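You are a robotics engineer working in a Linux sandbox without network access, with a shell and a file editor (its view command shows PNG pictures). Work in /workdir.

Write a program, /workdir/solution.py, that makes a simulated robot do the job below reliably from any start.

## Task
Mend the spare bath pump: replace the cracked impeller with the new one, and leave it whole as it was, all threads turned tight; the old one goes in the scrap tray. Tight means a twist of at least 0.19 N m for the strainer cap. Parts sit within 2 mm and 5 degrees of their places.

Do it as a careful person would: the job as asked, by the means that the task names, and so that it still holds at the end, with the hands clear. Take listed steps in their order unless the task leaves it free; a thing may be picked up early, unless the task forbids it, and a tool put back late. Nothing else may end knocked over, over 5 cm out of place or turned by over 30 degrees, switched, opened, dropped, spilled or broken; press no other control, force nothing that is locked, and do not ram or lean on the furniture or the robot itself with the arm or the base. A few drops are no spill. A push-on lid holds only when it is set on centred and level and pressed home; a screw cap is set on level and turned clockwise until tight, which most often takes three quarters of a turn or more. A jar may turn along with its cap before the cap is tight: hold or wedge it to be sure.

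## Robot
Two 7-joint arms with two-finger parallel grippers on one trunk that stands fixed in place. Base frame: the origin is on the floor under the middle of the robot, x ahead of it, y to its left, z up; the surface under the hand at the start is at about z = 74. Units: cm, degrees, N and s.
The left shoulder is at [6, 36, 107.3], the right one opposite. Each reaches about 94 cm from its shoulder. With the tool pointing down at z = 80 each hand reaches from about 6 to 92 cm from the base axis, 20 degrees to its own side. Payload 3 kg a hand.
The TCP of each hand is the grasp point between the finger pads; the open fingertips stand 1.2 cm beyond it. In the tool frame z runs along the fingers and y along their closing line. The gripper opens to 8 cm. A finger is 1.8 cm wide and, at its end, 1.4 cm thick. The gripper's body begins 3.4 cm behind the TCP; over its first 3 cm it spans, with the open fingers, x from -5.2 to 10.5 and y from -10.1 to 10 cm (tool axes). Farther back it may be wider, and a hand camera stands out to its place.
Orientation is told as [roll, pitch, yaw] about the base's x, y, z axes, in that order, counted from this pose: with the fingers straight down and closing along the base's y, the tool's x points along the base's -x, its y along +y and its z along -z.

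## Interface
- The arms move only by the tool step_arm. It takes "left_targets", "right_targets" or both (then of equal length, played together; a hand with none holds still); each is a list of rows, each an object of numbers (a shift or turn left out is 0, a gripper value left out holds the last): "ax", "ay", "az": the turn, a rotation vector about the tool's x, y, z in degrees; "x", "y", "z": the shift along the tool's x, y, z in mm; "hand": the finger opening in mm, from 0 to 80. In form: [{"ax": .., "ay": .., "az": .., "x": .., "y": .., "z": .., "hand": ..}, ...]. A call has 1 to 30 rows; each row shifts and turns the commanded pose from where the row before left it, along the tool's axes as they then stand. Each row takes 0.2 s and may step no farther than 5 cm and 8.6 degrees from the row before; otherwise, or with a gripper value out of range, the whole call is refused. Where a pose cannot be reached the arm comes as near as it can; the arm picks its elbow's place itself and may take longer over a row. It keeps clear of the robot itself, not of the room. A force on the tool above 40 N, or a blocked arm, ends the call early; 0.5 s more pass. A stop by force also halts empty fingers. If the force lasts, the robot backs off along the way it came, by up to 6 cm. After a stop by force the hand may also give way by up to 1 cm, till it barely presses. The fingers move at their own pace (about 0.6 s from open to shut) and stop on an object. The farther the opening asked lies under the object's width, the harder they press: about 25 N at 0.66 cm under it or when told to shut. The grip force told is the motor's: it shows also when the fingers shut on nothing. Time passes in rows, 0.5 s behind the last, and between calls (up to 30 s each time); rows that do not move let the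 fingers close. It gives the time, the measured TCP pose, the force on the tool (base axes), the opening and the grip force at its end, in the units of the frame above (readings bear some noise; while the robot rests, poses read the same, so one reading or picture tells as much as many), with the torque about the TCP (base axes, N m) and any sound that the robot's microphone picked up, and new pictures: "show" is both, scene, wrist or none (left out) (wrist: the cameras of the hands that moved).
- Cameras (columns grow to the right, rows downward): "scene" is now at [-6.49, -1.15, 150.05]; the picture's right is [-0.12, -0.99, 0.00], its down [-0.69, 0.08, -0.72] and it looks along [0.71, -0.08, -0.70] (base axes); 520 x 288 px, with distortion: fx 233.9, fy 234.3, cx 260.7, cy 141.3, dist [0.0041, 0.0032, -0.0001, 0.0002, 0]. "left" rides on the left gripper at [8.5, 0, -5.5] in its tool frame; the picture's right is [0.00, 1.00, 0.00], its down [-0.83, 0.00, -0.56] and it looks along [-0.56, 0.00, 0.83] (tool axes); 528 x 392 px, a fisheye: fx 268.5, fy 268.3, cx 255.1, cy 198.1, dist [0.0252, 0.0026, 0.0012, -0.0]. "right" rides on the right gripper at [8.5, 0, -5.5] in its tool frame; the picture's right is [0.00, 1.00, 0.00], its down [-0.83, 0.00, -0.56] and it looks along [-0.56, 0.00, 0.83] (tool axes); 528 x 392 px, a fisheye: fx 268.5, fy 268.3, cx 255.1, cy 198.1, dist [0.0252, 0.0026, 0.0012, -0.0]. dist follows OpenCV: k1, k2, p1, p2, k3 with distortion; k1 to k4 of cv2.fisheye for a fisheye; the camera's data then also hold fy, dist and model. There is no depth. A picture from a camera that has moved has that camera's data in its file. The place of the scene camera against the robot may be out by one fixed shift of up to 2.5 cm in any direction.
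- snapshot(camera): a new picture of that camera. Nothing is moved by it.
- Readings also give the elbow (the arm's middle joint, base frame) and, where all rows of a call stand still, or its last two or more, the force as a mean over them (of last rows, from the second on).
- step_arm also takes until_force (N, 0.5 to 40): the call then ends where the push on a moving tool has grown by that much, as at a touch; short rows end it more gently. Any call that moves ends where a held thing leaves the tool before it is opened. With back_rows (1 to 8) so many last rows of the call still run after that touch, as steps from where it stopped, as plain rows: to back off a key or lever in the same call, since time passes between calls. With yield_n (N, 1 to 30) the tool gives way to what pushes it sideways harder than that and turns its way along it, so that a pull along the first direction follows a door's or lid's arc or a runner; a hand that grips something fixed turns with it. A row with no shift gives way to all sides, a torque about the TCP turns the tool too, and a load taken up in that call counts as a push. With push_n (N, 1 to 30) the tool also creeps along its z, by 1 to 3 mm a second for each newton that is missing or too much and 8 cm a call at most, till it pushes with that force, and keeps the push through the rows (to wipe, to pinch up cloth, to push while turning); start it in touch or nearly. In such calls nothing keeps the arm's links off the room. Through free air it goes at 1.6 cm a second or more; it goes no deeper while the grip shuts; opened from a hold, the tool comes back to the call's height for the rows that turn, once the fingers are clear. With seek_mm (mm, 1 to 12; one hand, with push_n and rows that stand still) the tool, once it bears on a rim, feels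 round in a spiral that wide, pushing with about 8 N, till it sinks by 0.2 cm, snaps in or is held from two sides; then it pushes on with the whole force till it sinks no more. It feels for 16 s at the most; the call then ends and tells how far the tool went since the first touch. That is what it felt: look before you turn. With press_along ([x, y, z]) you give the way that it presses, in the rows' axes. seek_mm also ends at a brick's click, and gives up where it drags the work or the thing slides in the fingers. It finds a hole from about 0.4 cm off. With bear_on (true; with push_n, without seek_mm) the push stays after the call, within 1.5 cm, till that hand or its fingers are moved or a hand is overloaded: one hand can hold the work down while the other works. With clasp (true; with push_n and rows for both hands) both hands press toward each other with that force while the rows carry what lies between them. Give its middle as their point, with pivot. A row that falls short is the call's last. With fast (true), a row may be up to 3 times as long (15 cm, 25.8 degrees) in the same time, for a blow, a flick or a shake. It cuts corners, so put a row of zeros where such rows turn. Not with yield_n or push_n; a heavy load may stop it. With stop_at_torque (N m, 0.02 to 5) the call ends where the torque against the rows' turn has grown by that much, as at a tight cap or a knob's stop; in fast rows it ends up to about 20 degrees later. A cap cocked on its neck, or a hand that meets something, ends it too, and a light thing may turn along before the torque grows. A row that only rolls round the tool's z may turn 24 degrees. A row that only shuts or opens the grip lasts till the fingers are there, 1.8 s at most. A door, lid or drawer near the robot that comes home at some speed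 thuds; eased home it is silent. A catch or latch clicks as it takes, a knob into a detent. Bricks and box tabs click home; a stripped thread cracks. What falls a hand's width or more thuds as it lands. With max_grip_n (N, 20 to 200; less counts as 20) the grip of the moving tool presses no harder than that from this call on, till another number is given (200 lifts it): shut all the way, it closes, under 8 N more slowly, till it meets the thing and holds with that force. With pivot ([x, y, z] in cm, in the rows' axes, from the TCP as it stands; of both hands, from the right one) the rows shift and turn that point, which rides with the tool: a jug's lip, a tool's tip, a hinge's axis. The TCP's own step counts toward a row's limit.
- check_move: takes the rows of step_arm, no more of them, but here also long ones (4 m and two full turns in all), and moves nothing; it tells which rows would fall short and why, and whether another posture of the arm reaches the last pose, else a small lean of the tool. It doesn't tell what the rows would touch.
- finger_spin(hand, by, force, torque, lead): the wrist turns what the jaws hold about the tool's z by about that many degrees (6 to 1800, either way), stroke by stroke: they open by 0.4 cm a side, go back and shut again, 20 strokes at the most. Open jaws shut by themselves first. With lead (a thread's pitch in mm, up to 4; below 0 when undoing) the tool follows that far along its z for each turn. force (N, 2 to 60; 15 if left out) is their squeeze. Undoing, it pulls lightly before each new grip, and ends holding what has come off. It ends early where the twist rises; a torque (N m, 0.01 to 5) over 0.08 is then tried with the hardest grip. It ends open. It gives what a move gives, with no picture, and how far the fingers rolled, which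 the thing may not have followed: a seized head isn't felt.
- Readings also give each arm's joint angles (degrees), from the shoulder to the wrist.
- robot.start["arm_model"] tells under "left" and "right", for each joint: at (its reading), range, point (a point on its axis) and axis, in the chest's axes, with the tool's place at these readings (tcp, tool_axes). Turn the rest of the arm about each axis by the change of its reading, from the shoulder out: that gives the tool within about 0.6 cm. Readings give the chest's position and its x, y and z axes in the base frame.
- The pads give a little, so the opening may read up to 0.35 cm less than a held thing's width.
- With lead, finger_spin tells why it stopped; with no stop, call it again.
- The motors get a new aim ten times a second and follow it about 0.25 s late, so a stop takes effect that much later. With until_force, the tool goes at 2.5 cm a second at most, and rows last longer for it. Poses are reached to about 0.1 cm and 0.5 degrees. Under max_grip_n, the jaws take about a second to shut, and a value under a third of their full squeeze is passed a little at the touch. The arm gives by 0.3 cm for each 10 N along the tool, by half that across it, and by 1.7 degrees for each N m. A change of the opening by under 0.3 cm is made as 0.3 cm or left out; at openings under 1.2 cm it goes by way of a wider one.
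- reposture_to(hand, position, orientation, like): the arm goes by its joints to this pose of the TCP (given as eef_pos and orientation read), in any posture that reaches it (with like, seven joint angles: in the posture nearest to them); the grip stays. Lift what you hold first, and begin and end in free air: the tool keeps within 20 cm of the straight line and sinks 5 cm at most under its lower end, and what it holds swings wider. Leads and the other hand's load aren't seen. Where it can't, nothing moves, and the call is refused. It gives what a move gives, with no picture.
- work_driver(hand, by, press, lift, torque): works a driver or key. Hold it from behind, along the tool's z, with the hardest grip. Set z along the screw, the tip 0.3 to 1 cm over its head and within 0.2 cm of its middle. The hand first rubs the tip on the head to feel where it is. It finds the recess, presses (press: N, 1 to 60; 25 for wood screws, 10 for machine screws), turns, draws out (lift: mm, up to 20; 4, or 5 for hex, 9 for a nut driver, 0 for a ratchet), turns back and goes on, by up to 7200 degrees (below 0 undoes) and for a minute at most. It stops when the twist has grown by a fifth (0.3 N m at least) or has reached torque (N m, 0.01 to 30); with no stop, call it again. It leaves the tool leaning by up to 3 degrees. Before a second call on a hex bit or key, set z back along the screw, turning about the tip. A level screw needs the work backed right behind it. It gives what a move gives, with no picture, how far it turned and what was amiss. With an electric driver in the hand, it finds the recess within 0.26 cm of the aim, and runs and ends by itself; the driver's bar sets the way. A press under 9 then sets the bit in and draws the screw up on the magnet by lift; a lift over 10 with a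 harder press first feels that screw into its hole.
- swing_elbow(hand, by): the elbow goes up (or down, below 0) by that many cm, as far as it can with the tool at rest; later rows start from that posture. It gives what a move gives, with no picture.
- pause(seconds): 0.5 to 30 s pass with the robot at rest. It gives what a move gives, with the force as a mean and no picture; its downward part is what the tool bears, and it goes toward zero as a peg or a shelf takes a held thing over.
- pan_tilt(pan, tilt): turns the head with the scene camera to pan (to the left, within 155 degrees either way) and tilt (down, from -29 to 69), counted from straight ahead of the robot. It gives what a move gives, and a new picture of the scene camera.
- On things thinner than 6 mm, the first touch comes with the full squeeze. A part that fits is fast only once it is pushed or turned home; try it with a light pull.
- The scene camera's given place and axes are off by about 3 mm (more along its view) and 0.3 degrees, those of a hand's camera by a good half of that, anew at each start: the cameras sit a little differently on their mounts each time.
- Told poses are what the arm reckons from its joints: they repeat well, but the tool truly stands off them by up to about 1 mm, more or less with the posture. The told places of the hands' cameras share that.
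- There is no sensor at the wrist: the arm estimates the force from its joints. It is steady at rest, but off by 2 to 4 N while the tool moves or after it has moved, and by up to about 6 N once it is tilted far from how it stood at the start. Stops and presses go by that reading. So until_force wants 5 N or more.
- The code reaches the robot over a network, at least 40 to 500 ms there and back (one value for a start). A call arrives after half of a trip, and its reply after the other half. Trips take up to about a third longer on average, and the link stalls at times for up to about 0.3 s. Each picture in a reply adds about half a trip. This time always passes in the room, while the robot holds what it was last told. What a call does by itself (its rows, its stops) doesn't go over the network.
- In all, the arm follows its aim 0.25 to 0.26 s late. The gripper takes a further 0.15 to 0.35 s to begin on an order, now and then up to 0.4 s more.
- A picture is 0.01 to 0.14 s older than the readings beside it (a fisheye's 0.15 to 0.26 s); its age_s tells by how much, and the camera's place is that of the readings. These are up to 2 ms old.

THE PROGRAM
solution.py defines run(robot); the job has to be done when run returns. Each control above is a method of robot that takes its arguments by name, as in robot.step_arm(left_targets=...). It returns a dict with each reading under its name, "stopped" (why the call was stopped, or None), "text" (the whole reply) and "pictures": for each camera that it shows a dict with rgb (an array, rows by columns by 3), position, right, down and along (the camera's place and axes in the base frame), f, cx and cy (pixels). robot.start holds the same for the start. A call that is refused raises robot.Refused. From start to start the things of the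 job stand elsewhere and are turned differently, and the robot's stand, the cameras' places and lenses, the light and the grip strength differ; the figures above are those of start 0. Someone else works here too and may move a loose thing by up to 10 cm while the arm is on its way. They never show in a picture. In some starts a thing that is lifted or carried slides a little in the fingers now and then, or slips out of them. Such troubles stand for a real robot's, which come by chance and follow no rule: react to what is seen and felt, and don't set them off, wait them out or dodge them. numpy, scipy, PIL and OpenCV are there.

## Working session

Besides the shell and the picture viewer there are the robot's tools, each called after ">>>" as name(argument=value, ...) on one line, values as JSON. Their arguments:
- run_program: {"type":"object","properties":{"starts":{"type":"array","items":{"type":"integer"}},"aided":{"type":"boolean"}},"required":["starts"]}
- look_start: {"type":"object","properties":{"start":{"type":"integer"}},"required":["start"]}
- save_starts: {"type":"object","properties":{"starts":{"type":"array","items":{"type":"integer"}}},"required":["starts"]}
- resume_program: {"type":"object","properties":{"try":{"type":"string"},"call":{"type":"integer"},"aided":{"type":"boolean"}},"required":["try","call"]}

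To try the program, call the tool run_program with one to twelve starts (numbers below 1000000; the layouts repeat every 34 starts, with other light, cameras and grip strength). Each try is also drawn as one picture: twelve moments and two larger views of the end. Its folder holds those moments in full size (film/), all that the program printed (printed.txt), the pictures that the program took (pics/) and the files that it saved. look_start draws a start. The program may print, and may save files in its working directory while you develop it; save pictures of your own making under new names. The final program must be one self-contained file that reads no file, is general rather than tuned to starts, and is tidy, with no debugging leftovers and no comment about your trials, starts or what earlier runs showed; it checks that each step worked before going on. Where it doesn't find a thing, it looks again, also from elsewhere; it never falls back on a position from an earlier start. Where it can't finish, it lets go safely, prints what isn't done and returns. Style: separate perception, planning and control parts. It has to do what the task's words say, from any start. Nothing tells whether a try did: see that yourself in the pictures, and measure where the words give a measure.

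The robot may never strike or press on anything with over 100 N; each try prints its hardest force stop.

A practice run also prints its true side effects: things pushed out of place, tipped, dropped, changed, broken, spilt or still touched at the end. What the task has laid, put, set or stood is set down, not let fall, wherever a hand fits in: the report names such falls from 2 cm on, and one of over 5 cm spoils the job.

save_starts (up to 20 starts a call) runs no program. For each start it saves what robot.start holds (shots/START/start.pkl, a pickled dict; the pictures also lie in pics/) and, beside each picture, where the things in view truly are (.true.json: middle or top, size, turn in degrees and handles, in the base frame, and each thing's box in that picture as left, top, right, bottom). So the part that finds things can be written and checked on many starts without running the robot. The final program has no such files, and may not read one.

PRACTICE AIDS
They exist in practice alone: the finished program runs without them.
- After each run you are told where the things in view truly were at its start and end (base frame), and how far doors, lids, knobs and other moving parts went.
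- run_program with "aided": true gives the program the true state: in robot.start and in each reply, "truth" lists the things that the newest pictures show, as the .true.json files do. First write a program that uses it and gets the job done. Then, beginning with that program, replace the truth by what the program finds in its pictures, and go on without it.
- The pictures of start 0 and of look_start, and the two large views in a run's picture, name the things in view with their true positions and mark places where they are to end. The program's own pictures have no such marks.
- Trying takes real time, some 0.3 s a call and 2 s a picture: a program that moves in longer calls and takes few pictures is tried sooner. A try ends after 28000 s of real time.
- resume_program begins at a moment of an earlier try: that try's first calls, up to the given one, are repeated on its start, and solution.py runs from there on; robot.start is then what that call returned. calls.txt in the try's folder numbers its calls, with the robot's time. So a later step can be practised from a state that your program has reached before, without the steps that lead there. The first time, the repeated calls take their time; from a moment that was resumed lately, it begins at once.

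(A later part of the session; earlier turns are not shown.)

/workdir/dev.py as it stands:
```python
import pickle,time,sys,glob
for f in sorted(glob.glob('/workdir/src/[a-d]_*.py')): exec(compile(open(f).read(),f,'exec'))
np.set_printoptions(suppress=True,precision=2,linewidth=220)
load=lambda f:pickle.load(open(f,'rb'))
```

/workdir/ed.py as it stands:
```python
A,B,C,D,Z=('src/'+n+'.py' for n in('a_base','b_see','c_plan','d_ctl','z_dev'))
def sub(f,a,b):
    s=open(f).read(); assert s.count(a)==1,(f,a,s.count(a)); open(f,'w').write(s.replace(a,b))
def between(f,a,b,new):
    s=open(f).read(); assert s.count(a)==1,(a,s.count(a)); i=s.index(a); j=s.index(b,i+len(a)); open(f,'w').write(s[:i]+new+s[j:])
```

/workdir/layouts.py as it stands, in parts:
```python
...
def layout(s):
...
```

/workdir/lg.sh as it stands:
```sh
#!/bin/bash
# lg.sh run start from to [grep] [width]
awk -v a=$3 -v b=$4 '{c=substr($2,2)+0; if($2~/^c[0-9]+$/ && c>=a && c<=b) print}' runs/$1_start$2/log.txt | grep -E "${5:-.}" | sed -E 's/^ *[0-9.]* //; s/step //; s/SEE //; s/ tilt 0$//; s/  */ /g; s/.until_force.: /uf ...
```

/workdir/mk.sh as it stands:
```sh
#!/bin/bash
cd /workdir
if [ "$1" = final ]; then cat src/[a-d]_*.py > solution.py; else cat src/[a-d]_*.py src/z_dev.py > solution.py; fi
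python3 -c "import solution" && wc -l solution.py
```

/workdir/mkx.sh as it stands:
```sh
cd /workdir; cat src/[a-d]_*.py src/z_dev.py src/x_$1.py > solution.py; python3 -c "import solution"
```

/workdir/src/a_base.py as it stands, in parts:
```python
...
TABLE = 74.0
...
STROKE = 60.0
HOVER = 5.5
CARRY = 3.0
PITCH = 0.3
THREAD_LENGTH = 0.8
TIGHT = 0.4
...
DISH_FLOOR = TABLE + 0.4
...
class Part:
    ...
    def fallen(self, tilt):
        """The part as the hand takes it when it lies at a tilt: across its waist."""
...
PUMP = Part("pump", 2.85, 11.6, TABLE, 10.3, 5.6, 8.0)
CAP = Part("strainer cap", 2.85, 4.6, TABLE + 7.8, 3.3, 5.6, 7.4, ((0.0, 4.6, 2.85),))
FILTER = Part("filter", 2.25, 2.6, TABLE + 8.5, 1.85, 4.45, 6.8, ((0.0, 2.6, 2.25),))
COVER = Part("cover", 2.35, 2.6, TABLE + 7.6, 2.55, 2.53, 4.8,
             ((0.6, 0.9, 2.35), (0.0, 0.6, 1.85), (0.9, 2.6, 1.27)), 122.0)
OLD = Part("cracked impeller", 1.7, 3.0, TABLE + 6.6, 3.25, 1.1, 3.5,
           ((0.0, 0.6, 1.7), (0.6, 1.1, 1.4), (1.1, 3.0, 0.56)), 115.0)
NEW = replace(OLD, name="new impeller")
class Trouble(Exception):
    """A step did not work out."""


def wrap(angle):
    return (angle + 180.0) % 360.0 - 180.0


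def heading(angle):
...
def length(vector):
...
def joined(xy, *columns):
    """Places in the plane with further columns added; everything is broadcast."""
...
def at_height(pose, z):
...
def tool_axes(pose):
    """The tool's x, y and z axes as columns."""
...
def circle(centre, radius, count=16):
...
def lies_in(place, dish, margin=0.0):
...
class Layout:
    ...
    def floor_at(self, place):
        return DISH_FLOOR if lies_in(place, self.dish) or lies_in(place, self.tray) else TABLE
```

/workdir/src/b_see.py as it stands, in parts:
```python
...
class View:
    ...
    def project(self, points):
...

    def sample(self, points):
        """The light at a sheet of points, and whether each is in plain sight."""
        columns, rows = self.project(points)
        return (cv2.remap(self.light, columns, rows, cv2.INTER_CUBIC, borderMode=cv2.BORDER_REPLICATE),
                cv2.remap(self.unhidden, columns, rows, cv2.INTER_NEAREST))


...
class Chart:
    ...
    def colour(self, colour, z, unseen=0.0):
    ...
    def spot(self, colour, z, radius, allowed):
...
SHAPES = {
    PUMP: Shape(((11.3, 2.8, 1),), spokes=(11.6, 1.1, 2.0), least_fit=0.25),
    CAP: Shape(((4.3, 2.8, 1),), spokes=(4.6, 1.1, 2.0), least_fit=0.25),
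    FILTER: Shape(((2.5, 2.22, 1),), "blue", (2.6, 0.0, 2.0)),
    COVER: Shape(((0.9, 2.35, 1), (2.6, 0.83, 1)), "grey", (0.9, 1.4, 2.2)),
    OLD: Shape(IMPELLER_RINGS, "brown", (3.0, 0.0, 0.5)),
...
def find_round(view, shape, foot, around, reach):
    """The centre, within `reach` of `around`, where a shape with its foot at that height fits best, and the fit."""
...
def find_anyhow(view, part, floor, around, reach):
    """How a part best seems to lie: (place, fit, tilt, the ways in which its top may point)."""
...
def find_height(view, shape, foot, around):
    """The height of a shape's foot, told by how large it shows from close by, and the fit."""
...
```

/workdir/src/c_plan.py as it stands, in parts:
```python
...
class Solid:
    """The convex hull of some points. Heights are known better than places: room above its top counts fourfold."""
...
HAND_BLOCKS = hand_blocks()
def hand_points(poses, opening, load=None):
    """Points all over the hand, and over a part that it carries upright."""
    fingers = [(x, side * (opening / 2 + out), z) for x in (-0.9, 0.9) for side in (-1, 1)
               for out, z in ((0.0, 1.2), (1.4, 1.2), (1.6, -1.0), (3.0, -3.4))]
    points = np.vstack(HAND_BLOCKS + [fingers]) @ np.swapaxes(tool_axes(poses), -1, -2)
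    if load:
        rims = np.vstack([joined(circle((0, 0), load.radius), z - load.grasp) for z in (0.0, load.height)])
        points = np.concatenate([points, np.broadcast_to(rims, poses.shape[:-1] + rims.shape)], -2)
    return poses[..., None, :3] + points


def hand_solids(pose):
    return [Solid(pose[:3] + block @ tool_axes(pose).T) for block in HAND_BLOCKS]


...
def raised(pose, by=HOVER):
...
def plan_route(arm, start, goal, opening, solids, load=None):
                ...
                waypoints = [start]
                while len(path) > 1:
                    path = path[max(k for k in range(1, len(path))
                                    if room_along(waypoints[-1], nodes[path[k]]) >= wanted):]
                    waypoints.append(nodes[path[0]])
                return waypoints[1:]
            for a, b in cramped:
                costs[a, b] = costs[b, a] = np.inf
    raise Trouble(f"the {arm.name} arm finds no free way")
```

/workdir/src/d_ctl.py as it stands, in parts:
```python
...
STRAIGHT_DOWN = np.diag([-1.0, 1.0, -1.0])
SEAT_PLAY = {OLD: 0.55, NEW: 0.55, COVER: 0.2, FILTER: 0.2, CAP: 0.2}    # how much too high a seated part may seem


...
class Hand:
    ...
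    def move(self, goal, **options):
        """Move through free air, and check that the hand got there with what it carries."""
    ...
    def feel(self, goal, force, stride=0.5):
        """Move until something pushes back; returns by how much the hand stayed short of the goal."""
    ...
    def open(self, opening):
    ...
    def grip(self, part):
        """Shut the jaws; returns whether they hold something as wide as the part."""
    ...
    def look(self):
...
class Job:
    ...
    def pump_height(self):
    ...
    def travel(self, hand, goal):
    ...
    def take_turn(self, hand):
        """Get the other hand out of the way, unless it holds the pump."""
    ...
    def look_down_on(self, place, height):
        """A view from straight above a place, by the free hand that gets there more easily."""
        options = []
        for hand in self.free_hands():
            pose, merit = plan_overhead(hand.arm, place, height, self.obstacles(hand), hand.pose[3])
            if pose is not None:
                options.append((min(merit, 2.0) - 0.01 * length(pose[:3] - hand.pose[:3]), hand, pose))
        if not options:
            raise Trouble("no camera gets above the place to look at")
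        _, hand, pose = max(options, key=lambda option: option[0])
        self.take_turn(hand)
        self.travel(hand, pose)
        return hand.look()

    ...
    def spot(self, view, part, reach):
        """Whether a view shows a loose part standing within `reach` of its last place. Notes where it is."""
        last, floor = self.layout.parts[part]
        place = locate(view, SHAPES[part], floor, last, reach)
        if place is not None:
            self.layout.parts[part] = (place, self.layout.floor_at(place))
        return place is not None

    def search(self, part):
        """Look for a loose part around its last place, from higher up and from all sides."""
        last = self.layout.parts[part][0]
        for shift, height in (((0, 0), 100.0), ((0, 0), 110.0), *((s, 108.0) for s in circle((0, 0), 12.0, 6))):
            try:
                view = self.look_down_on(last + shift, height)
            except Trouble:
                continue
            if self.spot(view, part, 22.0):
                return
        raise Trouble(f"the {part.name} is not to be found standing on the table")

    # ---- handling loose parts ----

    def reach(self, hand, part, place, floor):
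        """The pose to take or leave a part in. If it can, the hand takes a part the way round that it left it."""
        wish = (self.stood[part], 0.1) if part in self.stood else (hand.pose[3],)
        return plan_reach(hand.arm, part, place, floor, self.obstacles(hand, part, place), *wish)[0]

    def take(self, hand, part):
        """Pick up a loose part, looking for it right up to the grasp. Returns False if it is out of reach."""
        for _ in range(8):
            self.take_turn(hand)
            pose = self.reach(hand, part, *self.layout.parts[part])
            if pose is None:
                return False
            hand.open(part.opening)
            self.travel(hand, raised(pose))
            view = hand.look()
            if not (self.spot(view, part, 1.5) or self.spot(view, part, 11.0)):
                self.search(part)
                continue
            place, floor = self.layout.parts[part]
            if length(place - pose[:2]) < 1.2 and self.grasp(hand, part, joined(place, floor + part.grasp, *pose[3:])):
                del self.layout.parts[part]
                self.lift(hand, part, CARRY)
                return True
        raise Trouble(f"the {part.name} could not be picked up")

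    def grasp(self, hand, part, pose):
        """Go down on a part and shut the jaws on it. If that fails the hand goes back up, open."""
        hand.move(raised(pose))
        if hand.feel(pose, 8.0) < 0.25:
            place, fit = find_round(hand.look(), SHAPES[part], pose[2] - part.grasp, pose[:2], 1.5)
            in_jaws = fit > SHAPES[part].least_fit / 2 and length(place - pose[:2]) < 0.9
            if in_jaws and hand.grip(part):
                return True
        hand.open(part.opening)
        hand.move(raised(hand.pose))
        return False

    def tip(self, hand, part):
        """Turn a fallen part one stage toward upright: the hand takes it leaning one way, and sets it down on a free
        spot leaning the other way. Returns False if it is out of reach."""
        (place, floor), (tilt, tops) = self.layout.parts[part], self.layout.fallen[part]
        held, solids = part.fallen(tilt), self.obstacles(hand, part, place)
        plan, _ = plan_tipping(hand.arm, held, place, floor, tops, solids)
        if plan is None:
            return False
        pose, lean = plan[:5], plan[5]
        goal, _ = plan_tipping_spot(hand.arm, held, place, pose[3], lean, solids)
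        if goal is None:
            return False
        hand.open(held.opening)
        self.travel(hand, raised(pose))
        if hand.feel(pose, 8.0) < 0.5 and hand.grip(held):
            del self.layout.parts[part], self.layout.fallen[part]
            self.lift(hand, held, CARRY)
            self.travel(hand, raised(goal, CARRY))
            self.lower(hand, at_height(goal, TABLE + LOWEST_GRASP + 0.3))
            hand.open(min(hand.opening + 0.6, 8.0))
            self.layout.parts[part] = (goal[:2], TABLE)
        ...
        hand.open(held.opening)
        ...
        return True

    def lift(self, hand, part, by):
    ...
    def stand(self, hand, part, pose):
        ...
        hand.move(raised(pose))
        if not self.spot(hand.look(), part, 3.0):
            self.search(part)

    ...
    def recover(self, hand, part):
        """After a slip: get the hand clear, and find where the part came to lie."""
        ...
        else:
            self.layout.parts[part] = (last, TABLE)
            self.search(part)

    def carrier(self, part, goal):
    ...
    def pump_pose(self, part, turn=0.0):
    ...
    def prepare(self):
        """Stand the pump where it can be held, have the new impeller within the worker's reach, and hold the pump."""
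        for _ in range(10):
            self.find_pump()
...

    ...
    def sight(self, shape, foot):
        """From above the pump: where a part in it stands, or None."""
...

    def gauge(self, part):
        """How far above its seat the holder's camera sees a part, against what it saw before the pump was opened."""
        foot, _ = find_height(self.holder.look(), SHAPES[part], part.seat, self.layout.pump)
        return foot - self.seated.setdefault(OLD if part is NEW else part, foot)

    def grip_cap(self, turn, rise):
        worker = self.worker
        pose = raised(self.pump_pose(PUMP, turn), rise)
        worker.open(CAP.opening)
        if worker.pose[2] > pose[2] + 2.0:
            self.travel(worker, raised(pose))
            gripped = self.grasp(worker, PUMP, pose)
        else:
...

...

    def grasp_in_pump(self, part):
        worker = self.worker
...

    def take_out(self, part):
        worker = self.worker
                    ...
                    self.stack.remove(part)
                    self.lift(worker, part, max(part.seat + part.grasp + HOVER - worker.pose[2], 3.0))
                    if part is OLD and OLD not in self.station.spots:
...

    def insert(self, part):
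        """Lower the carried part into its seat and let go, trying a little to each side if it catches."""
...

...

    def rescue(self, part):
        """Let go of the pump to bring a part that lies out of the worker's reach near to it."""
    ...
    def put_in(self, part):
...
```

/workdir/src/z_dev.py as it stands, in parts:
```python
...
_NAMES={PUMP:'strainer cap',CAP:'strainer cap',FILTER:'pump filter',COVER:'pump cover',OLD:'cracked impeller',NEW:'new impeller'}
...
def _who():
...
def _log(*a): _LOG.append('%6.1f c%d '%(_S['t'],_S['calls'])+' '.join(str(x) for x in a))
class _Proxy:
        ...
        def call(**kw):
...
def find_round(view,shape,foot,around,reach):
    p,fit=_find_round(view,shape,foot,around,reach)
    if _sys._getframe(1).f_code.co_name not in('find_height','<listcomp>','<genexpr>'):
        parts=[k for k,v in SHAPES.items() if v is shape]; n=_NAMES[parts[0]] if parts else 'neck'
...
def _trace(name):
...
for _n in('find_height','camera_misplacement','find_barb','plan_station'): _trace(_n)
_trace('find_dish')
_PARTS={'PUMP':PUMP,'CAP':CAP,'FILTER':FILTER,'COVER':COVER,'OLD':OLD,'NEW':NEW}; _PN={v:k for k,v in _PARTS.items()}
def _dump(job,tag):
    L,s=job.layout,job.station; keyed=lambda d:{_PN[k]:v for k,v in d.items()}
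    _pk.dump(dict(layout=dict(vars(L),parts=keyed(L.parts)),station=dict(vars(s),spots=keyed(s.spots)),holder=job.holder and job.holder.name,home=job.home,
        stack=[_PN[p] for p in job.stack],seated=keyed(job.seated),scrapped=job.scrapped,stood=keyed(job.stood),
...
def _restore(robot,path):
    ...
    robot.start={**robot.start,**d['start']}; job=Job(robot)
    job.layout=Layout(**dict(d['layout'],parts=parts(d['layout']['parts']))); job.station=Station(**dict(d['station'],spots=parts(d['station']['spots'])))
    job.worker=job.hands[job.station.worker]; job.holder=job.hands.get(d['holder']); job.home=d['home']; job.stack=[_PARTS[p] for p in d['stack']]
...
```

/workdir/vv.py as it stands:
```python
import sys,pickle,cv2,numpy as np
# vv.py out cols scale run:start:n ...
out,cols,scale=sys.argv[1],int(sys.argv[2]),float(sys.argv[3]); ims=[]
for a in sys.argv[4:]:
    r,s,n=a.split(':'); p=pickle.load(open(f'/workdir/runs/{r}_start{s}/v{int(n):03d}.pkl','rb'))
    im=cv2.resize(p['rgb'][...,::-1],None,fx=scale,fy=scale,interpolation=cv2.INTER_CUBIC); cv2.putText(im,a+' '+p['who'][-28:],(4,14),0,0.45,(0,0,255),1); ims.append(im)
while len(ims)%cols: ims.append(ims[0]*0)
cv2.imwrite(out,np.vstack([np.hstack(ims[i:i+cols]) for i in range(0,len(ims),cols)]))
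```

```bash
cd /workdir && cp -r src src_v3 && cat > /tmp/p1.py <<'EOF'
from ed import *
# 1: no picture check for grasps in the held pump
between(D,'    def grasp(self, hand, part, pose):','    def tip(self, hand, part):','''    def grasp(self, hand, part, pose, loose=True):
        """Go down on a part and shut the jaws on it. If that fails the hand goes back up, open.

        A loose part may have been shifted meanwhile, so it has to show between the jaws before they shut."""
        hand.move(raised(pose))
        if hand.feel(pose, 8.0) < 0.25 and (not loose or self.in_jaws(hand, part)) and hand.grip(part):
            return True
        hand.open(part.opening)
        hand.move(raised(hand.pose))
        return False

    def in_jaws(self, hand, part):
        place, fit = find_round(hand.look(), SHAPES[part], hand.pose[2] - part.grasp, hand.pose[:2], 1.5)
        return fit > SHAPES[part].least_fit / 2 and length(place - hand.pose[:2]) < 0.9

''')
sub(D,"gripped = self.grasp(worker, PUMP, pose)","gripped = self.grasp(worker, PUMP, pose, loose=False)")
sub(D,"SEAT_PLAY = {OLD: 0.55, NEW: 0.55, COVER: 0.2, FILTER: 0.2, CAP: 0.2}    # how much too high a seated part may seem\n","SEAT_PLAY = 0.2     # how much too high a seated part may seem\n")
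between(D,'    def gauge(self, part):','    def grip_cap(','''    def gauge(self, part):
        """How far above its seat the holder's camera sees a part, against what it saw before the pump was opened.
        An impeller sits too deep for that."""
        if part in (OLD, NEW):
            return 0.0
        foot, _ = find_height(self.holder.look(), SHAPES[part], part.seat, self.layout.pump)
        return foot - self.seated.setdefault(part, foot)

''')
between(D,'    def grasp_in_pump(self, part):','    def take_out(','''    def over_pump(self, part, turn=0.0):
        """The pose in which a carried part hangs clear above the pump."""
        return at_height(self.pump_pose(part, turn), self.pump_height() + part.grasp + SAG + 1.5)

    def grasp_in_pump(self, part):
        self.worker.open(part.opening)
        place = self.sight(SHAPES[part], part.seat)
        above = self.gauge(part)
        pose = raised(self.pump_pose(part), above if above > SEAT_PLAY else 0.0)
        return self.grasp(self.worker, part, pose if place is None else joined(place, *pose[2:]), loose=False)

''')
sub(D,"self.lift(worker, part, max(part.seat + part.grasp + HOVER - worker.pose[2], 3.0))","self.lift(worker, part, max(self.over_pump(part)[2] - worker.pose[2], CARRY))")
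between(D,'    def insert(self, part):','    def rescue(','''    def has_sagged(self, part, short):
        """Whether a part that stopped the hand short has slid down in the fingers, and so is in its seat."""
        view = self.worker.look()
        seated, caught = (find_round(view, SHAPES[part], part.seat + rise, self.worker.pose[:2], 0.15)[1]
                          for rise in (0.0, short))
        return seated > max(caught, SHAPES[part].least_fit / 2)

    def insert(self, part):
        """Lower the carried part into its seat and let go, trying a little to each side if it catches."""
        worker = self.worker
        hover = self.over_pump(part, STROKE / 2 * (part is CAP))
        self.travel(worker, hover)
        for nudge in [np.zeros(2), *circle((0, 0), 0.15, 4), *circle((0, 0), 0.3, 6)]:
            goal = joined(hover[:2] + nudge, part.seat + part.grasp, *hover[3:])
            worker.move(at_height(goal, worker.pose[2]))
            short = worker.feel(raised(goal, -0.2), 12.0) - 0.2
            if short < (0.18 if part is CAP else 0.3) or short > 0.75 and self.has_sagged(part, short):
                worker.open(part.opening)
                self.stack.append(part)
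                return True
            worker.move(raised(worker.pose, 0.8), stride=0.5)
        worker.move(at_height(hover, worker.pose[2]))
        worker.move(hover, stride=1.0)
        return False

    def sits_home(self, part):
        worker = self.worker
        worker.move(at_height(worker.pose, max(worker.pose[2], part.seat + part.grasp + HOVER)))
        place = self.sight(SHAPES[part], part.seat)
        return place is not None and length(place - self.layout.pump) < 0.4 and self.gauge(part) < SEAT_PLAY

''')
sub(A,"CARRY = 3.0\n","CARRY = 3.0\nSAG = 2.0     # a carried part may slide down that far in the fingers\n")
sub(C,"for z in (0.0, load.height)])","for z in (-SAG, load.height)])")
EOF
python3 /tmp/p1.py && ./mk.sh && grep -n "" dev.py | head -20; ./lg.sh 021 9 0 2000 'insert.*cap|screw_on|unscrew' 150 | sed -n 95,135p
```

```text
1854 solution.py
1:import pickle,time,sys,glob
2:for f in sorted(glob.glob('/workdir/src/[a-d]_*.py')): exec(compile(open(f).read(),f,'exec'))
3:np.set_printoptions(suppress=True,precision=2,linewidth=220)
4:load=lambda f:pickle.load(open(f,'rb'))
c300 l close_pump/put_in/insert:cap 1 [75.12, 12.79, 87.85] F [1.8, -0.1, 0.3] Tz -0.03 0.16 w 5.47 26.2 
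c301 l close_pump/put_in/insert:cap 6 {uf12.0} [75.14, 12.68, 87.05] F [1.7, -0.4, 1.1] Tz -0.03 0.21 w 5.47 26.4 STOP row 5 the force on the tool cha
c302 l close_pump/put_in/insert:cap 2 [75.11, 12.84, 87.75] F [1.9, -0.1, -0.6] Tz 0.01 0.21 w 5.47 25.7 
c303 l close_pump/put_in/insert:cap 1 [74.88, 12.59, 87.79] F [2.2, -0.6, 0.9] Tz 0.04 0.21 w 5.47 26.1 
c304 l close_pump/put_in/insert:cap 6 {uf12.0} [75.05, 12.6, 86.96] F [3.0, -0.9, 1.5] Tz 0.08 0.16 w 5.49 25.7 STOP row 5 the force on the tool chang
c305 l close_pump/put_in/insert:cap 2 [74.88, 12.68, 87.73] F [1.3, 0.5, -0.2] Tz 0.03 0.09 w 5.49 25.9 
c306 l close_pump/put_in/insert:cap 1 [74.94, 12.21, 87.7] F [1.4, 0.2, -0.5] Tz 0.09 0.1 w 5.49 26.2 
c307 l close_pump/put_in/insert:cap 6 {uf12.0} [75.07, 12.32, 87.0] F [2.2, 1.2, 0.6] Tz 0.06 0.04 w 5.47 25.8 STOP row 5 the force on the tool change
c308 l close_pump/put_in/insert:cap 2 [74.94, 12.12, 87.76] F [1.4, 0.7, 0.1] Tz 0.08 0.08 w 5.47 25.7 
c309 l close_pump/put_in/insert:cap 1 [75.27, 12.07, 87.78] F [1.8, 0.3, 0.0] Tz -0.11 0.08 w 5.47 25.9 
c310 l close_pump/put_in/insert:cap 6 {uf12.0} [75.33, 12.12, 87.04] F [2.3, 0.9, 0.8] Tz -0.23 0.05 w 5.49 26.2 STOP row 4 the force on the tool chan
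c311 l close_pump/put_in/insert:cap 2 [75.22, 12.07, 87.86] F [2.1, 0.1, 0.6] Tz -0.17 0.04 w 5.47 25.8 
c312 l close_pump/put_in/insert:cap 2 [75.12, 12.4, 90.67] F [2.1, 0.1, -0.1] Tz -0.04 0.06 w 5.38 22.8 
```

```bash
cd /workdir && cat > /tmp/p2.py <<'EOF'
from ed import *
sub(A,'''    """A step did not work out."""
''','''    """A step did not work out."""


class NoWay(Trouble):
    """There is no safe way to do a move, so it was not begun."""
''')
sub(C,'raise Trouble(f"the {arm.name} arm finds no free way")','raise NoWay(f"the {arm.name} arm finds no free way")')
sub(D,'raise Trouble("no camera gets above the place to look at")','raise NoWay("no camera gets above the place to look at")')
sub(B,'''    def sample(self, points):''','''    def blank(self, points):
        """Paint what the hull of some points covers in the table's colour."""
        corners = np.int32(np.stack(self.project(points), -1))
        cv2.fillConvexPoly(self.light, cv2.convexHull(corners), (0, 0, 0))

    def sample(self, points):''')
between(D,'    def search(self, part):','    # ---- handling loose parts','''    def make_out(self, part, around, height, reach):
        """Look down for a loose part that may lie any way up: (place, tilt, the ways of its top), or None."""
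        view = self.look_down_on(around, height)
        view.blank(np.vstack([joined(circle(self.layout.pump, PUMP.radius), z) for z in (TABLE, self.pump_height())]))
        for block in hand_corners(self.holder.pose) if self.holder else ():
            view.blank(block)
        place, fit, tilt, tops = find_anyhow(view, part, self.layout.floor_at(around), around, reach)
        return (place, tilt, tops) if fit > 0.15 else None

    def search(self, part):
        """Look for a loose part from high above its last place and from all round, then from straight above what was
        seen. Notes how it lies, and returns whether it was found."""
        layout, last = self.layout, self.layout.parts[part][0]
        for shift in ((0, 0), *circle((0, 0), 14.0, 6), *circle((0, 0), 28.0, 10)):
            with suppress(NoWay):
                found = self.make_out(part, last + shift, 104.0, 14.0)
                found = found and self.make_out(part, found[0], 96.0, 3.0)
                if found:
                    place, tilt, tops = found
                    layout.parts[part] = (place, layout.floor_at(place))
                    _, expected = layout.fallen.pop(part, (0.0, []))
                    if len(tops) == 2 and len(expected) == 1:
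                        tops = [min(tops, key=lambda top: abs(wrap(top - expected[0])))]
                    if tilt:
                        layout.fallen[part] = (tilt, tops)
                    return True
        return False

    def find(self, part):
        if not self.search(part):
            raise Trouble(f"the {part.name} is not to be found")

''')
sub(C,'''def hand_solids(pose):
    return [Solid(pose[:3] + block @ tool_axes(pose).T) for block in HAND_BLOCKS]''','''def hand_corners(pose):
    return [pose[:3] + block @ tool_axes(pose).T for block in HAND_BLOCKS]


def hand_solids(pose):
    return [Solid(corners) for corners in hand_corners(pose)]''')
sub(D,'''        for _ in range(8):
            self.take_turn(hand)
            pose = self.reach''','''        for _ in range(14):
            self.take_turn(hand)
            if part in self.layout.fallen:
                if not self.tip(hand, part):
                    return False
                self.find(part)
                continue
            pose = self.reach''')
sub(D,'''                self.search(part)
                continue''','''                self.find(part)
                continue''')
sub(D,'''        if not self.spot(hand.look(), part, 3.0):
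            self.search(part)''','''        if not self.spot(hand.look(), part, 3.0):
            self.find(part)''')
sub(D,'''            self.layout.parts[part] = (last, TABLE)
            self.search(part)''','''            self.layout.parts[part] = (last, TABLE)
            self.layout.fallen.pop(part, None)
            self.find(part)''')
EOF
python3 /tmp/p2.py && cat > src/x_drop.py <<'EOF'
def _truth(hand,part):
    r=hand.link.call('snapshot',camera=hand.name); t=[t for t in r['truth'] if t['name']==_NAMES[part]]
    return t[0] if t else None
def run(robot):
    R=_Proxy(robot); job=_restore(R,'/workdir/runs/021_start14/s226_put_in_NEW.pkl'); w=job.worker; L=job.layout
    rng=np.random.default_rng(SEED)
    try:
        for part in ORDER:
            for off,dz in DROPS.get(_PN[part],[]):
                if part in job.stack: job.take_out(part)
                assert job.take(w,part)
                h=job.over_pump(part); h[:2]+=off*heading(rng.uniform(0,360)); job.travel(w,h); w.move(raised(h,dz)); w.open(part.opening); w.link.call('pause',seconds=1.5)
                w.move(raised(h,2)); job.look_down_on(L.pump,102.0); t=_truth(w,part); n=_S['n']; job.holder.look()
                print(part.name[:6],off,dz,'v%d'%n,t and (np.round(t['centre'][:2]-L.pump,1),t['foot_top_z'],t['tilt']),'seat',part.seat)
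                job.travel(w,raised(h,1)); job.recover(w,part)
                print('   ->','in' if part in job.stack else (L.parts[part][0]-L.pump,L.fallen.get(part,(0,[]))[0],L.fallen.get(part,(0,[]))[1][:2]))
            job.put_in(part)
    except Exception: print(_tb.format_exc()[-700:])
    open('log.txt','w').write('\n'.join(_LOG)+'\n')
SEED=1; ORDER=(NEW,COVER,FILTER,CAP)
DROPS={'NEW':[(0,0),(3,0)],'COVER':[(0,0),(3,0)],'FILTER':[(0,0),(3,0)],'CAP':[(0,0),(3,0)]}
EOF
bash mkx.sh drop; grep -n "fallen" src/z_dev.py
```

```text
(no output)
```

>>> resume_program(try="021_start14", call=226, aided=true)

```text
start 14: the program ran to its end; ended at 453 s after 80 calls; force stops 0; side effects: pump body is still touched; picture: runs/025_start14/film.png
truly, at the start (base frame, cm): spare bath pump middle [76.2, -12.1, 78.1], turned 96.0 degrees; new impeller middle [63.1, 19.9, 75.9], turned 108.0 degrees; pump filter middle [77.2, -12.0, 83.8], turned 96.0 degrees; strainer cap middle [77.2, -12.0, 83.3], turned 96.0 degrees; pump scrap top [67.8, -30.1, 74.4], turned 109.0 degrees; spares dish middle [63.1, 19.9, 74.8], turned 108.0 degrees; yellow t-shirt middle [42.2, 31.6, 77.2], its own corners (two of the hem, then the upper outer ends) [[50.1, 32.0, 74.1], [42.9, 31.2, 74.1], [37.3, 41.4, 74.1], [47.7, 23.9, 74.1]], the middle of its top edge [33.8, 33.8, 74.5], 20% lying open; scrap tray middle [67.8, -30.1, 74.8], turned 109.0 degrees; blue shorts middle [43.1, -49.6, 77.4], its own corners (two of the hem, then the upper outer ends) [[47.7, -50.6, 74.1], [46.8, -37.7, 74.1], [36.4, -37.8, 74.5], [33.8, -52.6, 74.2]], the middle of its top edge [41.1, -42.0, 74.1], 18% lying open; spare bath pump leaflet middle [42.6, -9.5, 87.3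], turned 88.0 degrees
truly, at the end (base frame, cm): spare bath pump middle [70.5, -7.1, 78.1], turned 153.0 degrees; new impeller middle [91.2, -19.0, 75.1], turned 160.0 degrees; pump cover middle [57.4, -13.9, 75.3], turned -122.0 degrees; pump filter middle [79.2, -24.0, 75.3], turned 148.0 degrees; strainer cap middle [75.2, -16.1, 76.3], turned -62.0 degrees; cracked impeller middle [68.0, -30.2, 75.9], turned 148.0 degrees; pump scrap top [67.8, -30.1, 74.4], turned 109.0 degrees; scrap tray middle [67.8, -30.1, 74.8], turned 109.0 degrees; spares dish middle [63.1, 19.9, 74.8], turned 108.0 degrees; spare bath pump leaflet middle [42.6, -9.5, 87.3], turned 88.0 degrees
new im 0 0 v4 (array([-0.1, -0.3]), [80.6, 83.6], 0) seat 80.6
   -> in
new im 3 0 v12 (array([ 20.2, -13.1]), [72.5, 77.8], 115) seat 80.6
   -> (array([ 19.5 , -13.52]), 115.0, [np.float64(54.0)])
=x.axes,opening=x.opening,misplacement=x.misplacement,calibrated=x.calibrated,load=_PN.get(x.load)) for h,x in job.hands.items()},
        ^^^^^^^^^^^^^^^^^^^^^^^^^^^^^^^^^^^^^^^^^^^^^^^^^^^^^^^^^^^^^^^^^^^^^^^^^^^^^^^^^^^^^^^^^^^^^^^^^^^^^^^^^^^^^^^^^^^^^^^^^^^^^^^^^^^^^^^^^^^^^^^^^^^^^^^^^^^^^^^^^^^^^^^^^^^^^^^^^^^^
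        start={k:job.link.robot.start[k] for k in('arm_model','chest position','chest axes')}),open('s%03d_%s.pkl'%(_S['calls'],tag),'wb'))
        ^^^^^^^^^^^^^^^^^^^^^^^^^^^^^^^^^^^^^^^^^^^^^^^^^^^^^^^^^^^^^^^^^^^^^^^^^^^^^^^^^^^^^^^^^^^^^^^^^^^^^^^^^^^^^^^^^^^^^^^^^^^^^^^^^^^
_pickle.PicklingError: Can't pickle <class '<run_path>.Part'>: import of module '<run_path>' failed
```

```bash
cd /workdir && python3 - <<'EOF'
from ed import *
sub(Z,"layout=dict(vars(L),parts=keyed(L.parts))","layout=dict(vars(L),parts=keyed(L.parts),fallen=keyed(L.fallen))")
sub(Z,"parts=parts(d['layout']['parts'])))","parts=parts(d['layout']['parts']),fallen=parts(d['layout'].get('fallen',{}))))")
sub(Z,"_trace('find_dish')","_trace('find_dish'); _trace('plan_tipping')\n_fa=find_anyhow\ndef find_anyhow(view,part,floor,around,reach):\n    r=_fa(view,part,floor,around,reach); t=[t for t in view.picture.get('truth') or [] if t['name']==_NAMES[part]]\n    _log('ANY v%03d'%view.picture['n'],_who(),r[0],'fit %.2f'%r[1],r[2],np.array(r[3][:2]),*(('true',t[0]['centre'],t[0]['tilt']) if t else ())); return r")
sub(Z,"not in('find_height',","not in('find_height','find_anyhow',")
EOF
sed -i 's/-700:/-500:/' src/x_drop.py; bash mkx.sh drop
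```

```text
(no output)
```

>>> resume_program(try="021_start14", call=226, aided=true)

```text
start 14: the program ran to its end; ended at 679 s after 238 calls; force stops 0; side effects: none; picture: runs/026_start14/film.png
truly, at the start (base frame, cm): spare bath pump middle [76.2, -12.1, 78.1], turned 96.0 degrees; new impeller middle [63.1, 19.9, 75.9], turned 108.0 degrees; pump filter middle [77.2, -12.0, 83.8], turned 96.0 degrees; strainer cap middle [77.2, -12.0, 83.3], turned 96.0 degrees; pump scrap top [67.8, -30.1, 74.4], turned 109.0 degrees; spares dish middle [63.1, 19.9, 74.8], turned 108.0 degrees; yellow t-shirt middle [42.2, 31.6, 77.2], its own corners (two of the hem, then the upper outer ends) [[50.1, 32.0, 74.1], [42.9, 31.2, 74.1], [37.3, 41.4, 74.1], [47.7, 23.9, 74.1]], the middle of its top edge [33.8, 33.8, 74.5], 20% lying open; scrap tray middle [67.8, -30.1, 74.8], turned 109.0 degrees; blue shorts middle [43.1, -49.6, 77.4], its own corners (two of the hem, then the upper outer ends) [[47.7, -50.6, 74.1], [46.8, -37.7, 74.1], [36.4, -37.8, 74.5], [33.8, -52.6, 74.2]], the middle of its top edge [41.1, -42.0, 74.1], 18% lying open; spare bath pump leaflet middle [42.6, -9.5, 87.3], turned 88.0 degrees
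truly, at the end (base frame, cm): spare bath pump middle [70.5, -7.0, 78.1], turned 153.0 degrees; new impeller middle [71.0, -6.1, 82.1], turned 176.0 degrees; pump cover middle [93.2, -27.0, 75.3], turned -92.0 degrees; pump filter middle [79.2, -24.0, 75.3], turned 148.0 degrees; strainer cap middle [75.2, -16.1, 76.3], turned -62.0 degrees; cracked impeller middle [68.0, -30.2, 75.9], turned 148.0 degrees; pump scrap top [67.8, -30.1, 74.4], turned 109.0 degrees; spares dish middle [63.1, 19.9, 74.8], turned 108.0 degrees; spare bath pump leaflet middle [42.6, -9.5, 87.3], turned 88.0 degrees; scrap tray middle [67.8, -30.1, 74.8], turned 109.0 degrees; blue shorts middle [43.1, -49.6, 77.4], its own corners (two of the hem, then the upper outer ends) [[47.7, -50.6, 74.1], [46.8, -37.7, 74.1], [36.4, -37.8, 74.5], [33.8, -52.6, 74.2]], the middle of its top edge [41.1, -42.0, 74.1], 18% lying open
new im 0 0 v4 (array([-0.1, -0.3]), [80.6, 83.6], 0) seat 80.6
   -> in
new im 3 0 v12 (array([10.4, -6.7]), [74.0, 77.0], 0) seat 80.6
   -> (array([10.47, -6.46]), 0, [])
cover 0 0 v24 (array([-0. , -0.2]), [81.6, 84.2], 0) seat 81.6
   -> in
cover 3 0 v33 (array([ 22.2, -21.1]), [74.0, 76.6], 0) seat 81.6
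   -> (array([ 22.21, -20.96]), 0, [])
,name+''.join('_'+_PN[p] for p in a)); return f(self,*a)
                                                            ~^^^^^^^^^
  File "solution.py", line 1749, in put_in
    self.rescue(part)
    ~~~~~~~~~~~^^^^^^
  File "solution.py", line 1732, in rescue
    self.fetch(part, pose[:2])
    ~~~~~~~~~~^^^^^^^^^^^^^^^^
  File "solution.py", line 1510, in fetch
    raise Trouble(f"the {part.name} could not be brought near the pump")
<run_path>.Trouble: the cover could not be brought near the pump
```

```bash
cd /workdir && sed -i "s/^DROPS=.*/DROPS={'NEW':[(0.8,0)],'COVER':[(0.8,0)],'FILTER':[(0,0),(0.8,0)],'CAP':[(0,0),(0.8,0)]}/" src/x_drop.py; bash mkx.sh drop
```

```text
(no output)
```

>>> resume_program(try="021_start14", call=226, aided=true)

```text
start 14: the program ran to its end; ended at 638 s after 210 calls; force stops 1, the hardest at 40 N; side effects: pump body is still touched; picture: runs/027_start14/film.png
truly, at the start (base frame, cm): spare bath pump middle [76.2, -12.1, 78.1], turned 96.0 degrees; new impeller middle [63.1, 19.9, 75.9], turned 108.0 degrees; pump filter middle [77.2, -12.0, 83.8], turned 96.0 degrees; strainer cap middle [77.2, -12.0, 83.3], turned 96.0 degrees; pump scrap top [67.8, -30.1, 74.4], turned 109.0 degrees; spares dish middle [63.1, 19.9, 74.8], turned 108.0 degrees; yellow t-shirt middle [42.2, 31.6, 77.2], its own corners (two of the hem, then the upper outer ends) [[50.1, 32.0, 74.1], [42.9, 31.2, 74.1], [37.3, 41.4, 74.1], [47.7, 23.9, 74.1]], the middle of its top edge [33.8, 33.8, 74.5], 20% lying open; scrap tray middle [67.8, -30.1, 74.8], turned 109.0 degrees; blue shorts middle [43.1, -49.6, 77.4], its own corners (two of the hem, then the upper outer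 ends) [[47.7, -50.6, 74.1], [46.8, -37.7, 74.1], [36.4, -37.8, 74.5], [33.8, -52.6, 74.2]], the middle of its top edge [41.1, -42.0, 74.1], 18% lying open; spare bath pump leaflet middle [42.6, -9.5, 87.3], turned 88.0 degrees
truly, at the end (base frame, cm): spare bath pump middle [70.5, -7.0, 78.1], turned 153.0 degrees; new impeller middle [71.0, -6.1, 82.1], turned 163.0 degrees; pump cover middle [74.4, -15.2, 79.8], turned -45.0 degrees; pump filter middle [79.2, -24.0, 75.3], turned 148.0 degrees; strainer cap middle [75.2, -16.2, 76.3], turned -63.0 degrees; cracked impeller middle [68.0, -30.2, 75.9], turned 148.0 degrees; pump scrap top [67.8, -30.1, 74.4], turned 109.0 degrees; scrap tray middle [67.8, -30.1, 74.8], turned 109.0 degrees; spares dish middle [63.1, 19.9, 74.8], turned 108.0 degrees; spare bath pump leaflet middle [42.6, -9.5, 87.3], turned 88.0 degrees
new im 0.8 0 v4 (array([-0. , -0.3]), [80.6, 83.6], 0) seat 80.6
   -> in
cover 0.8 0 v11 (array([  3., -10.]), [78.5, 81.1], 0) seat 81.6
   -> (array([ 2.57, -9.13]), 180.0, array([ 0., 15.]))
un
    job.put_in(part)
    ~~~~~~~~~~^^^^^^
  File "solution.py", line 1884, in wrapped
    _dump(self,name+''.join('_'+_PN[p] for p in a)); return f(self,*a)
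                                                            ~^^^^^^^^^
  File "solution.py", line 1748, in put_in
    if not self.take(worker, part):
           ~~~~~~~~~^^^^^^^^^^^^^^
  File "solution.py", line 1311, in take
    raise Trouble(f"the {part.name} could not be picked up")
<run_path>.Trouble: the cover could not be picked up
```

```bash
cd /workdir && ./lg.sh 027 14 60 210 'ANY|STOP|CALC' 200 | head -40; python3 vv.py view/a.png 2 1.0 027:14:11 027:14:14 027:14:15 027:14:16
```

```text
c62 ANY v014 recover/find/search/make_out:cover [74.41 -17.59] fit 0.45 0.0 [] true [74.0, -15.9, 79.8] 0
c65 ANY v015 recover/find/search/make_out:cover [73.58 -15.06] fit 0.48 180.0 [0. 15.] true [74.0, -15.9, 79.8] 0
c65 CALC plan_tipping (([73.58, -15.06, 75.85, -30. , -28. , 48. ]), 0.3237495422363281)
c69 r put_in/take/tip:cover 11 {uf8.0} [73.67, -15.01, 77.77] F [1.2, -0.1, 0.6] Tz -0.08 0.5 w 7.1 0.1 STOP row 9 the force on the tool changed by as much as was asked (hand on the other arm)
c73 ANY v016 put_in/take/find/search/make_out:cover [73.98 -15.87] fit 0.29 0.0 [] true [74.0, -15.9, 79.8] 0
c76 ANY v017 put_in/take/find/search/make_out:cover [73.81 -15.58] fit 0.46 180.0 [0. 15.] true [74.0, -15.9, 79.8] 0
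c76 CALC plan_tipping (([73.81, -15.58, 75.85, -30. , -15.33, 48. ]), 0.2572460174560547)
c79 r put_in/take/tip:cover 11 {uf8.0} [73.8, -15.57, 77.82] F [0.2, 1.1, 0.7] Tz 0.0 0.57 w 7.1 0.0 STOP row 9 the force on the tool changed by as much as was asked
c83 ANY v018 put_in/take/find/search/make_out:cover [73.42 -15.86] fit 0.32 180.0 [0. 15.] true [74.2, -15.9, 79.8] 0
c86 ANY v019 put_in/take/find/search/make_out:cover [74.23 -15.64] fit 0.45 180.0 [0. 15.] true [74.2, -15.9, 79.8] 0
c86 CALC plan_tipping (([74.23, -15.64, 75.85, -45. , -28. , 48. ]), 0.2712898254394531)
c89 r put_in/take/tip:cover 11 {uf8.0} [74.28, -15.61, 77.78] F [1.7, 1.2, 1.1] Tz 0.05 0.61 w 7.1 0.1 STOP row 9 the force on the tool changed by as much as was asked
c93 ANY v020 put_in/take/find/search/make_out:cover [74.3 -15.87] fit 0.37 0.0 [] true [74.4, -16.0, 79.8] 0
c96 ANY v021 put_in/take/find/search/make_out:cover [74.47 -15.99] fit 0.44 180.0 [0. 15.] true [74.4, -16.0, 79.8] 0
c96 CALC plan_tipping (([74.47, -15.99, 75.85, 60. , -28. , 48. ]), 0.30672454833984375)
c99 r put_in/take/tip:cover 11 {uf8.0} [74.47, -15.94, 77.84] F [0.8, 0.7, 0.9] Tz -0.01 0.64 w 7.1 0.1 STOP row 9 the force on the tool changed by as much as was asked
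c103 ANY v022 put_in/take/find/search/make_out:cover [74.51 -15.66] fit 0.43 0.0 [] true [74.5, -15.9, 79.8] 0
c106 ANY v023 put_in/take/find/search/make_out:cover [74.27 -14.46] fit 0.37 122.0 [282.] true [74.5, -15.9, 79.8] 0
c106 CALC plan_tipping (([74.27, -14.46, 76.07, 102. , -15.33, 48. ]), 0.301910400390625)
c109 r put_in/take/tip:cover 11 {uf8.0} [74.28, -14.54, 78.24] F [1.2, 1.1, 1.9] Tz 0.0 0.41 w 7.1 0.1 STOP row 9 the force on the tool changed by as much as was asked
c113 ANY v024 put_in/take/find/search/make_out:cover [74.53 -15.91] fit 0.45 0.0 [] true [74.5, -15.8, 79.8] 0
c116 ANY v025 put_in/take/find/search/make_out:cover [74.41 -14.35] fit 0.37 122.0 [276.] true [74.5, -15.8, 79.8] 0
c116 CALC plan_tipping (([74.41, -14.35, 76.07, 96. , -15.33, 48. ]), 0.2766990661621094)
c119 r put_in/take/tip:cover 11 {uf8.0} [74.48, -14.36, 78.2] F [0.6, 0.1, 1.2] Tz 0.03 0.5 w 7.1 0.2 STOP row 9 the force on the tool changed by as much as was asked
c123 ANY v026 put_in/take/find/search/make_out:cover [74.61 -15.85] fit 0.44 0.0 [] true [74.5, -15.7, 79.8] 0
c126 ANY v027 put_in/take/find/search/make_out:cover [74.49 -14.29] fit 0.37 122.0 [270.] true [74.5, -15.7, 79.8] 0
c126 CALC plan_tipping (([74.49, -14.29, 76.07, 90. , -15.33, 48. ]), 0.2250823974609375)
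c129 r put_in/take/tip:cover 11 {uf8.0} [74.48, -14.27, 78.22] F [-0.4, 0.5, 1.1] Tz 0.0 0.4 w 7.1 0.0 STOP row 9 the force on the tool changed by as much as was asked
c133 ANY v028 put_in/take/find/search/make_out:cover [74.56 -15.69] fit 0.44 0.0 [] true [74.6, -15.6, 79.8] 0
c136 ANY v029 put_in/take/find/search/make_out:cover [74.49 -15.03] fit 0.37 180.0 [0. 15.] true [74.6, -15.6, 79.8] 0
c136 CALC plan_tipping (([74.49, -15.03, 75.85, -75. , 48. , -28. ]), 0.3199424743652344)
c143 r put_in/take/tip:cover 11 {uf8.0} [74.5, -15.08, 77.39] F [0.2, 0.3, 2.8] Tz 0.02 0.6 w 7.1 0.0 STOP row 10 the force on the tool changed by as much as was asked
c147 ANY v030 put_in/take/find/search/make_out:cover [74.51 -15.17] fit 0.34 0.0 [] true [74.6, -15.3, 79.8] 0
c150 ANY v031 put_in/take/find/search/make_out:cover [74.4 -15.03] fit 0.55 180.0 [0. 15.] true [74.6, -15.3, 79.8] 0
c150 CALC plan_tipping (([74.4 , -15.03, 75.85, -75. , 48. , -28. ]), 0.2960166931152344)
c153 r put_in/take/tip:cover 11 {uf8.0} [74.4, -14.97, 77.4] F [0.7, -0.6, 0.5] Tz -0.02 0.47 w 7.1 0.1 STOP row 10 the force on the tool passed its limit at 40 N (the readings are from after the stop
c157 ANY v032 put_in/take/find/search/make_out:cover [74.5 -15.17] fit 0.36 0.0 [] true [74.5, -15.2, 79.8] 0
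c160 ANY v033 put_in/take/find/search/make_out:cover [74.42 -14.9 ] fit 0.51 180.0 [0. 15.] true [74.5, -15.2, 79.8] 0
c160 CALC plan_tipping (([74.42, -14.9 , 75.85, -90. , 48. , -28. ]), 0.203155517578125)
c163 r put_in/take/tip:cover 11 {uf8.0} [74.5, -14.92, 77.41] F [2.1, 0.4, 0.1] Tz 0.11 0.55 w 7.1 0.1 STOP row 10 the force on the tool changed by as much as was asked
```

View /workdir/view/a.png

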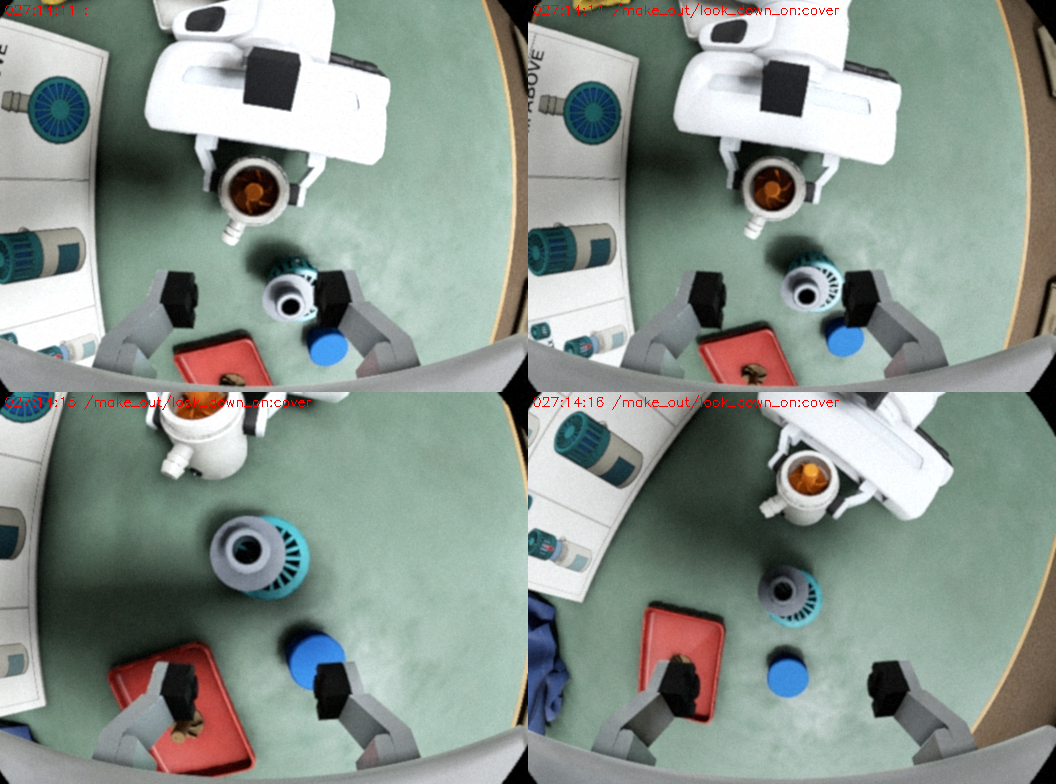

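```bash
cd /workdir && python3 - <<'EOF'
from ed import *
sub(A,'''        return DISH_FLOOR if lies_in(place, self.dish) or lies_in(place, self.tray) else TABLE''','''        return DISH_FLOOR if lies_in(place, self.dish) or lies_in(place, self.tray) else TABLE

    def support(self, part, place):
        """The height of what a part at a place rests on, which may be another part."""
        tops = [floor + other.height for other, (where, floor) in self.parts.items()
                if other is not part and length(where - place) < other.radius - 0.3]
        return max([self.floor_at(place), *tops])''')
sub(D,"self.layout.parts[part] = (place, self.layout.floor_at(place))","self.layout.parts[part] = (place, self.layout.support(part, place))")
sub(D,"find_anyhow(view, part, self.layout.floor_at(around), around, reach)","find_anyhow(view, part, self.layout.support(part, around), around, reach)")
sub(D,"layout.parts[part] = (place, layout.floor_at(place))\n                    _,","layout.parts[part] = (place, layout.support(part, place))\n                    _,")
sub(D,"for _ in range(14):","for _ in range(10):")
EOF
sed -i "s/^DROPS=.*/DROPS={'FILTER':[(0,0),(0.5,0)],'CAP':[(0,0),(0.5,0)]}/" src/x_drop.py; bash mkx.sh drop
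```

```text
(no output)
```

>>> resume_program(try="021_start14", call=226, aided=true)

```text
start 14: the program ran to its end; ended at 773 s after 295 calls; force stops 0; side effects: pump body is still touched; picture: runs/028_start14/film.png
truly, at the start (base frame, cm): spare bath pump middle [76.2, -12.1, 78.1], turned 96.0 degrees; new impeller middle [63.1, 19.9, 75.9], turned 108.0 degrees; pump filter middle [77.2, -12.0, 83.8], turned 96.0 degrees; strainer cap middle [77.2, -12.0, 83.3], turned 96.0 degrees; pump scrap top [67.8, -30.1, 74.4], turned 109.0 degrees; spares dish middle [63.1, 19.9, 74.8], turned 108.0 degrees; yellow t-shirt middle [42.2, 31.6, 77.2], its own corners (two of the hem, then the upper outer ends) [[50.1, 32.0, 74.1], [42.9, 31.2, 74.1], [37.3, 41.4, 74.1], [47.7, 23.9, 74.1]], the middle of its top edge [33.8, 33.8, 74.5], 20% lying open; scrap tray middle [67.8, -30.1, 74.8], turned 109.0 degrees; blue shorts middle [43.1, -49.6, 77.4], its own corners (two of the hem, then the upper outer ends) [[47.7, -50.6, 74.1], [46.8, -37.7, 74.1], [36.4, -37.8, 74.5], [33.8, -52.6, 74.2]], the middle of its top edge [41.1, -42.0, 74.1], 18% lying open; spare bath pump leaflet middle [42.6, -9.5, 87.3], turned 88.0 degrees
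truly, at the end (base frame, cm): spare bath pump middle [70.7, -6.5, 78.1], turned 154.0 degrees; pump cover middle [71.2, -5.6, 82.9], turned 143.0 degrees; pump filter middle [71.2, -5.5, 83.8], turned 165.0 degrees; strainer cap middle [72.8, -18.3, 76.8], turned -35.0 degrees; cracked impeller middle [68.0, -30.2, 75.9], turned 148.0 degrees; pump scrap top [67.8, -30.1, 74.4], turned 109.0 degrees; scrap tray middle [67.8, -30.1, 74.8], turned 109.0 degrees; spares dish middle [63.1, 19.9, 74.8], turned 108.0 degrees; spare bath pump leaflet middle [42.6, -9.5, 87.3], turned 88.0 degrees
filter 0 0 v11 (array([ 0.1, -0.1]), [82.5, 85.2], 0) seat 82.5
   -> in
filter 0.5 0 v20 (array([13.2, -1.5]), [74.0, 76.6], 180) seat 82.5
   -> (array([13.12, -1.27]), 180.0, array([ 0., 15.]))
the filter slipped from the fingers
                                                          ~~~~~~~~~~^^^^^
  File "solution.py", line 1157, in travel
    hand.move(waypoint)
    ~~~~~~~~~^^^^^^^^^^
  File "solution.py", line 1072, in move
    stopped = self.go(goal, **options)
  File "solution.py", line 1066, in go
    self.check_load()
    ~~~~~~~~~~~~~~~^^
  File "solution.py", line 1119, in check_load
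    raise Slipped(f"the {part.name} slipped from the fingers")
<run_path>.Slipped: the strainer cap slipped from the fingers
```

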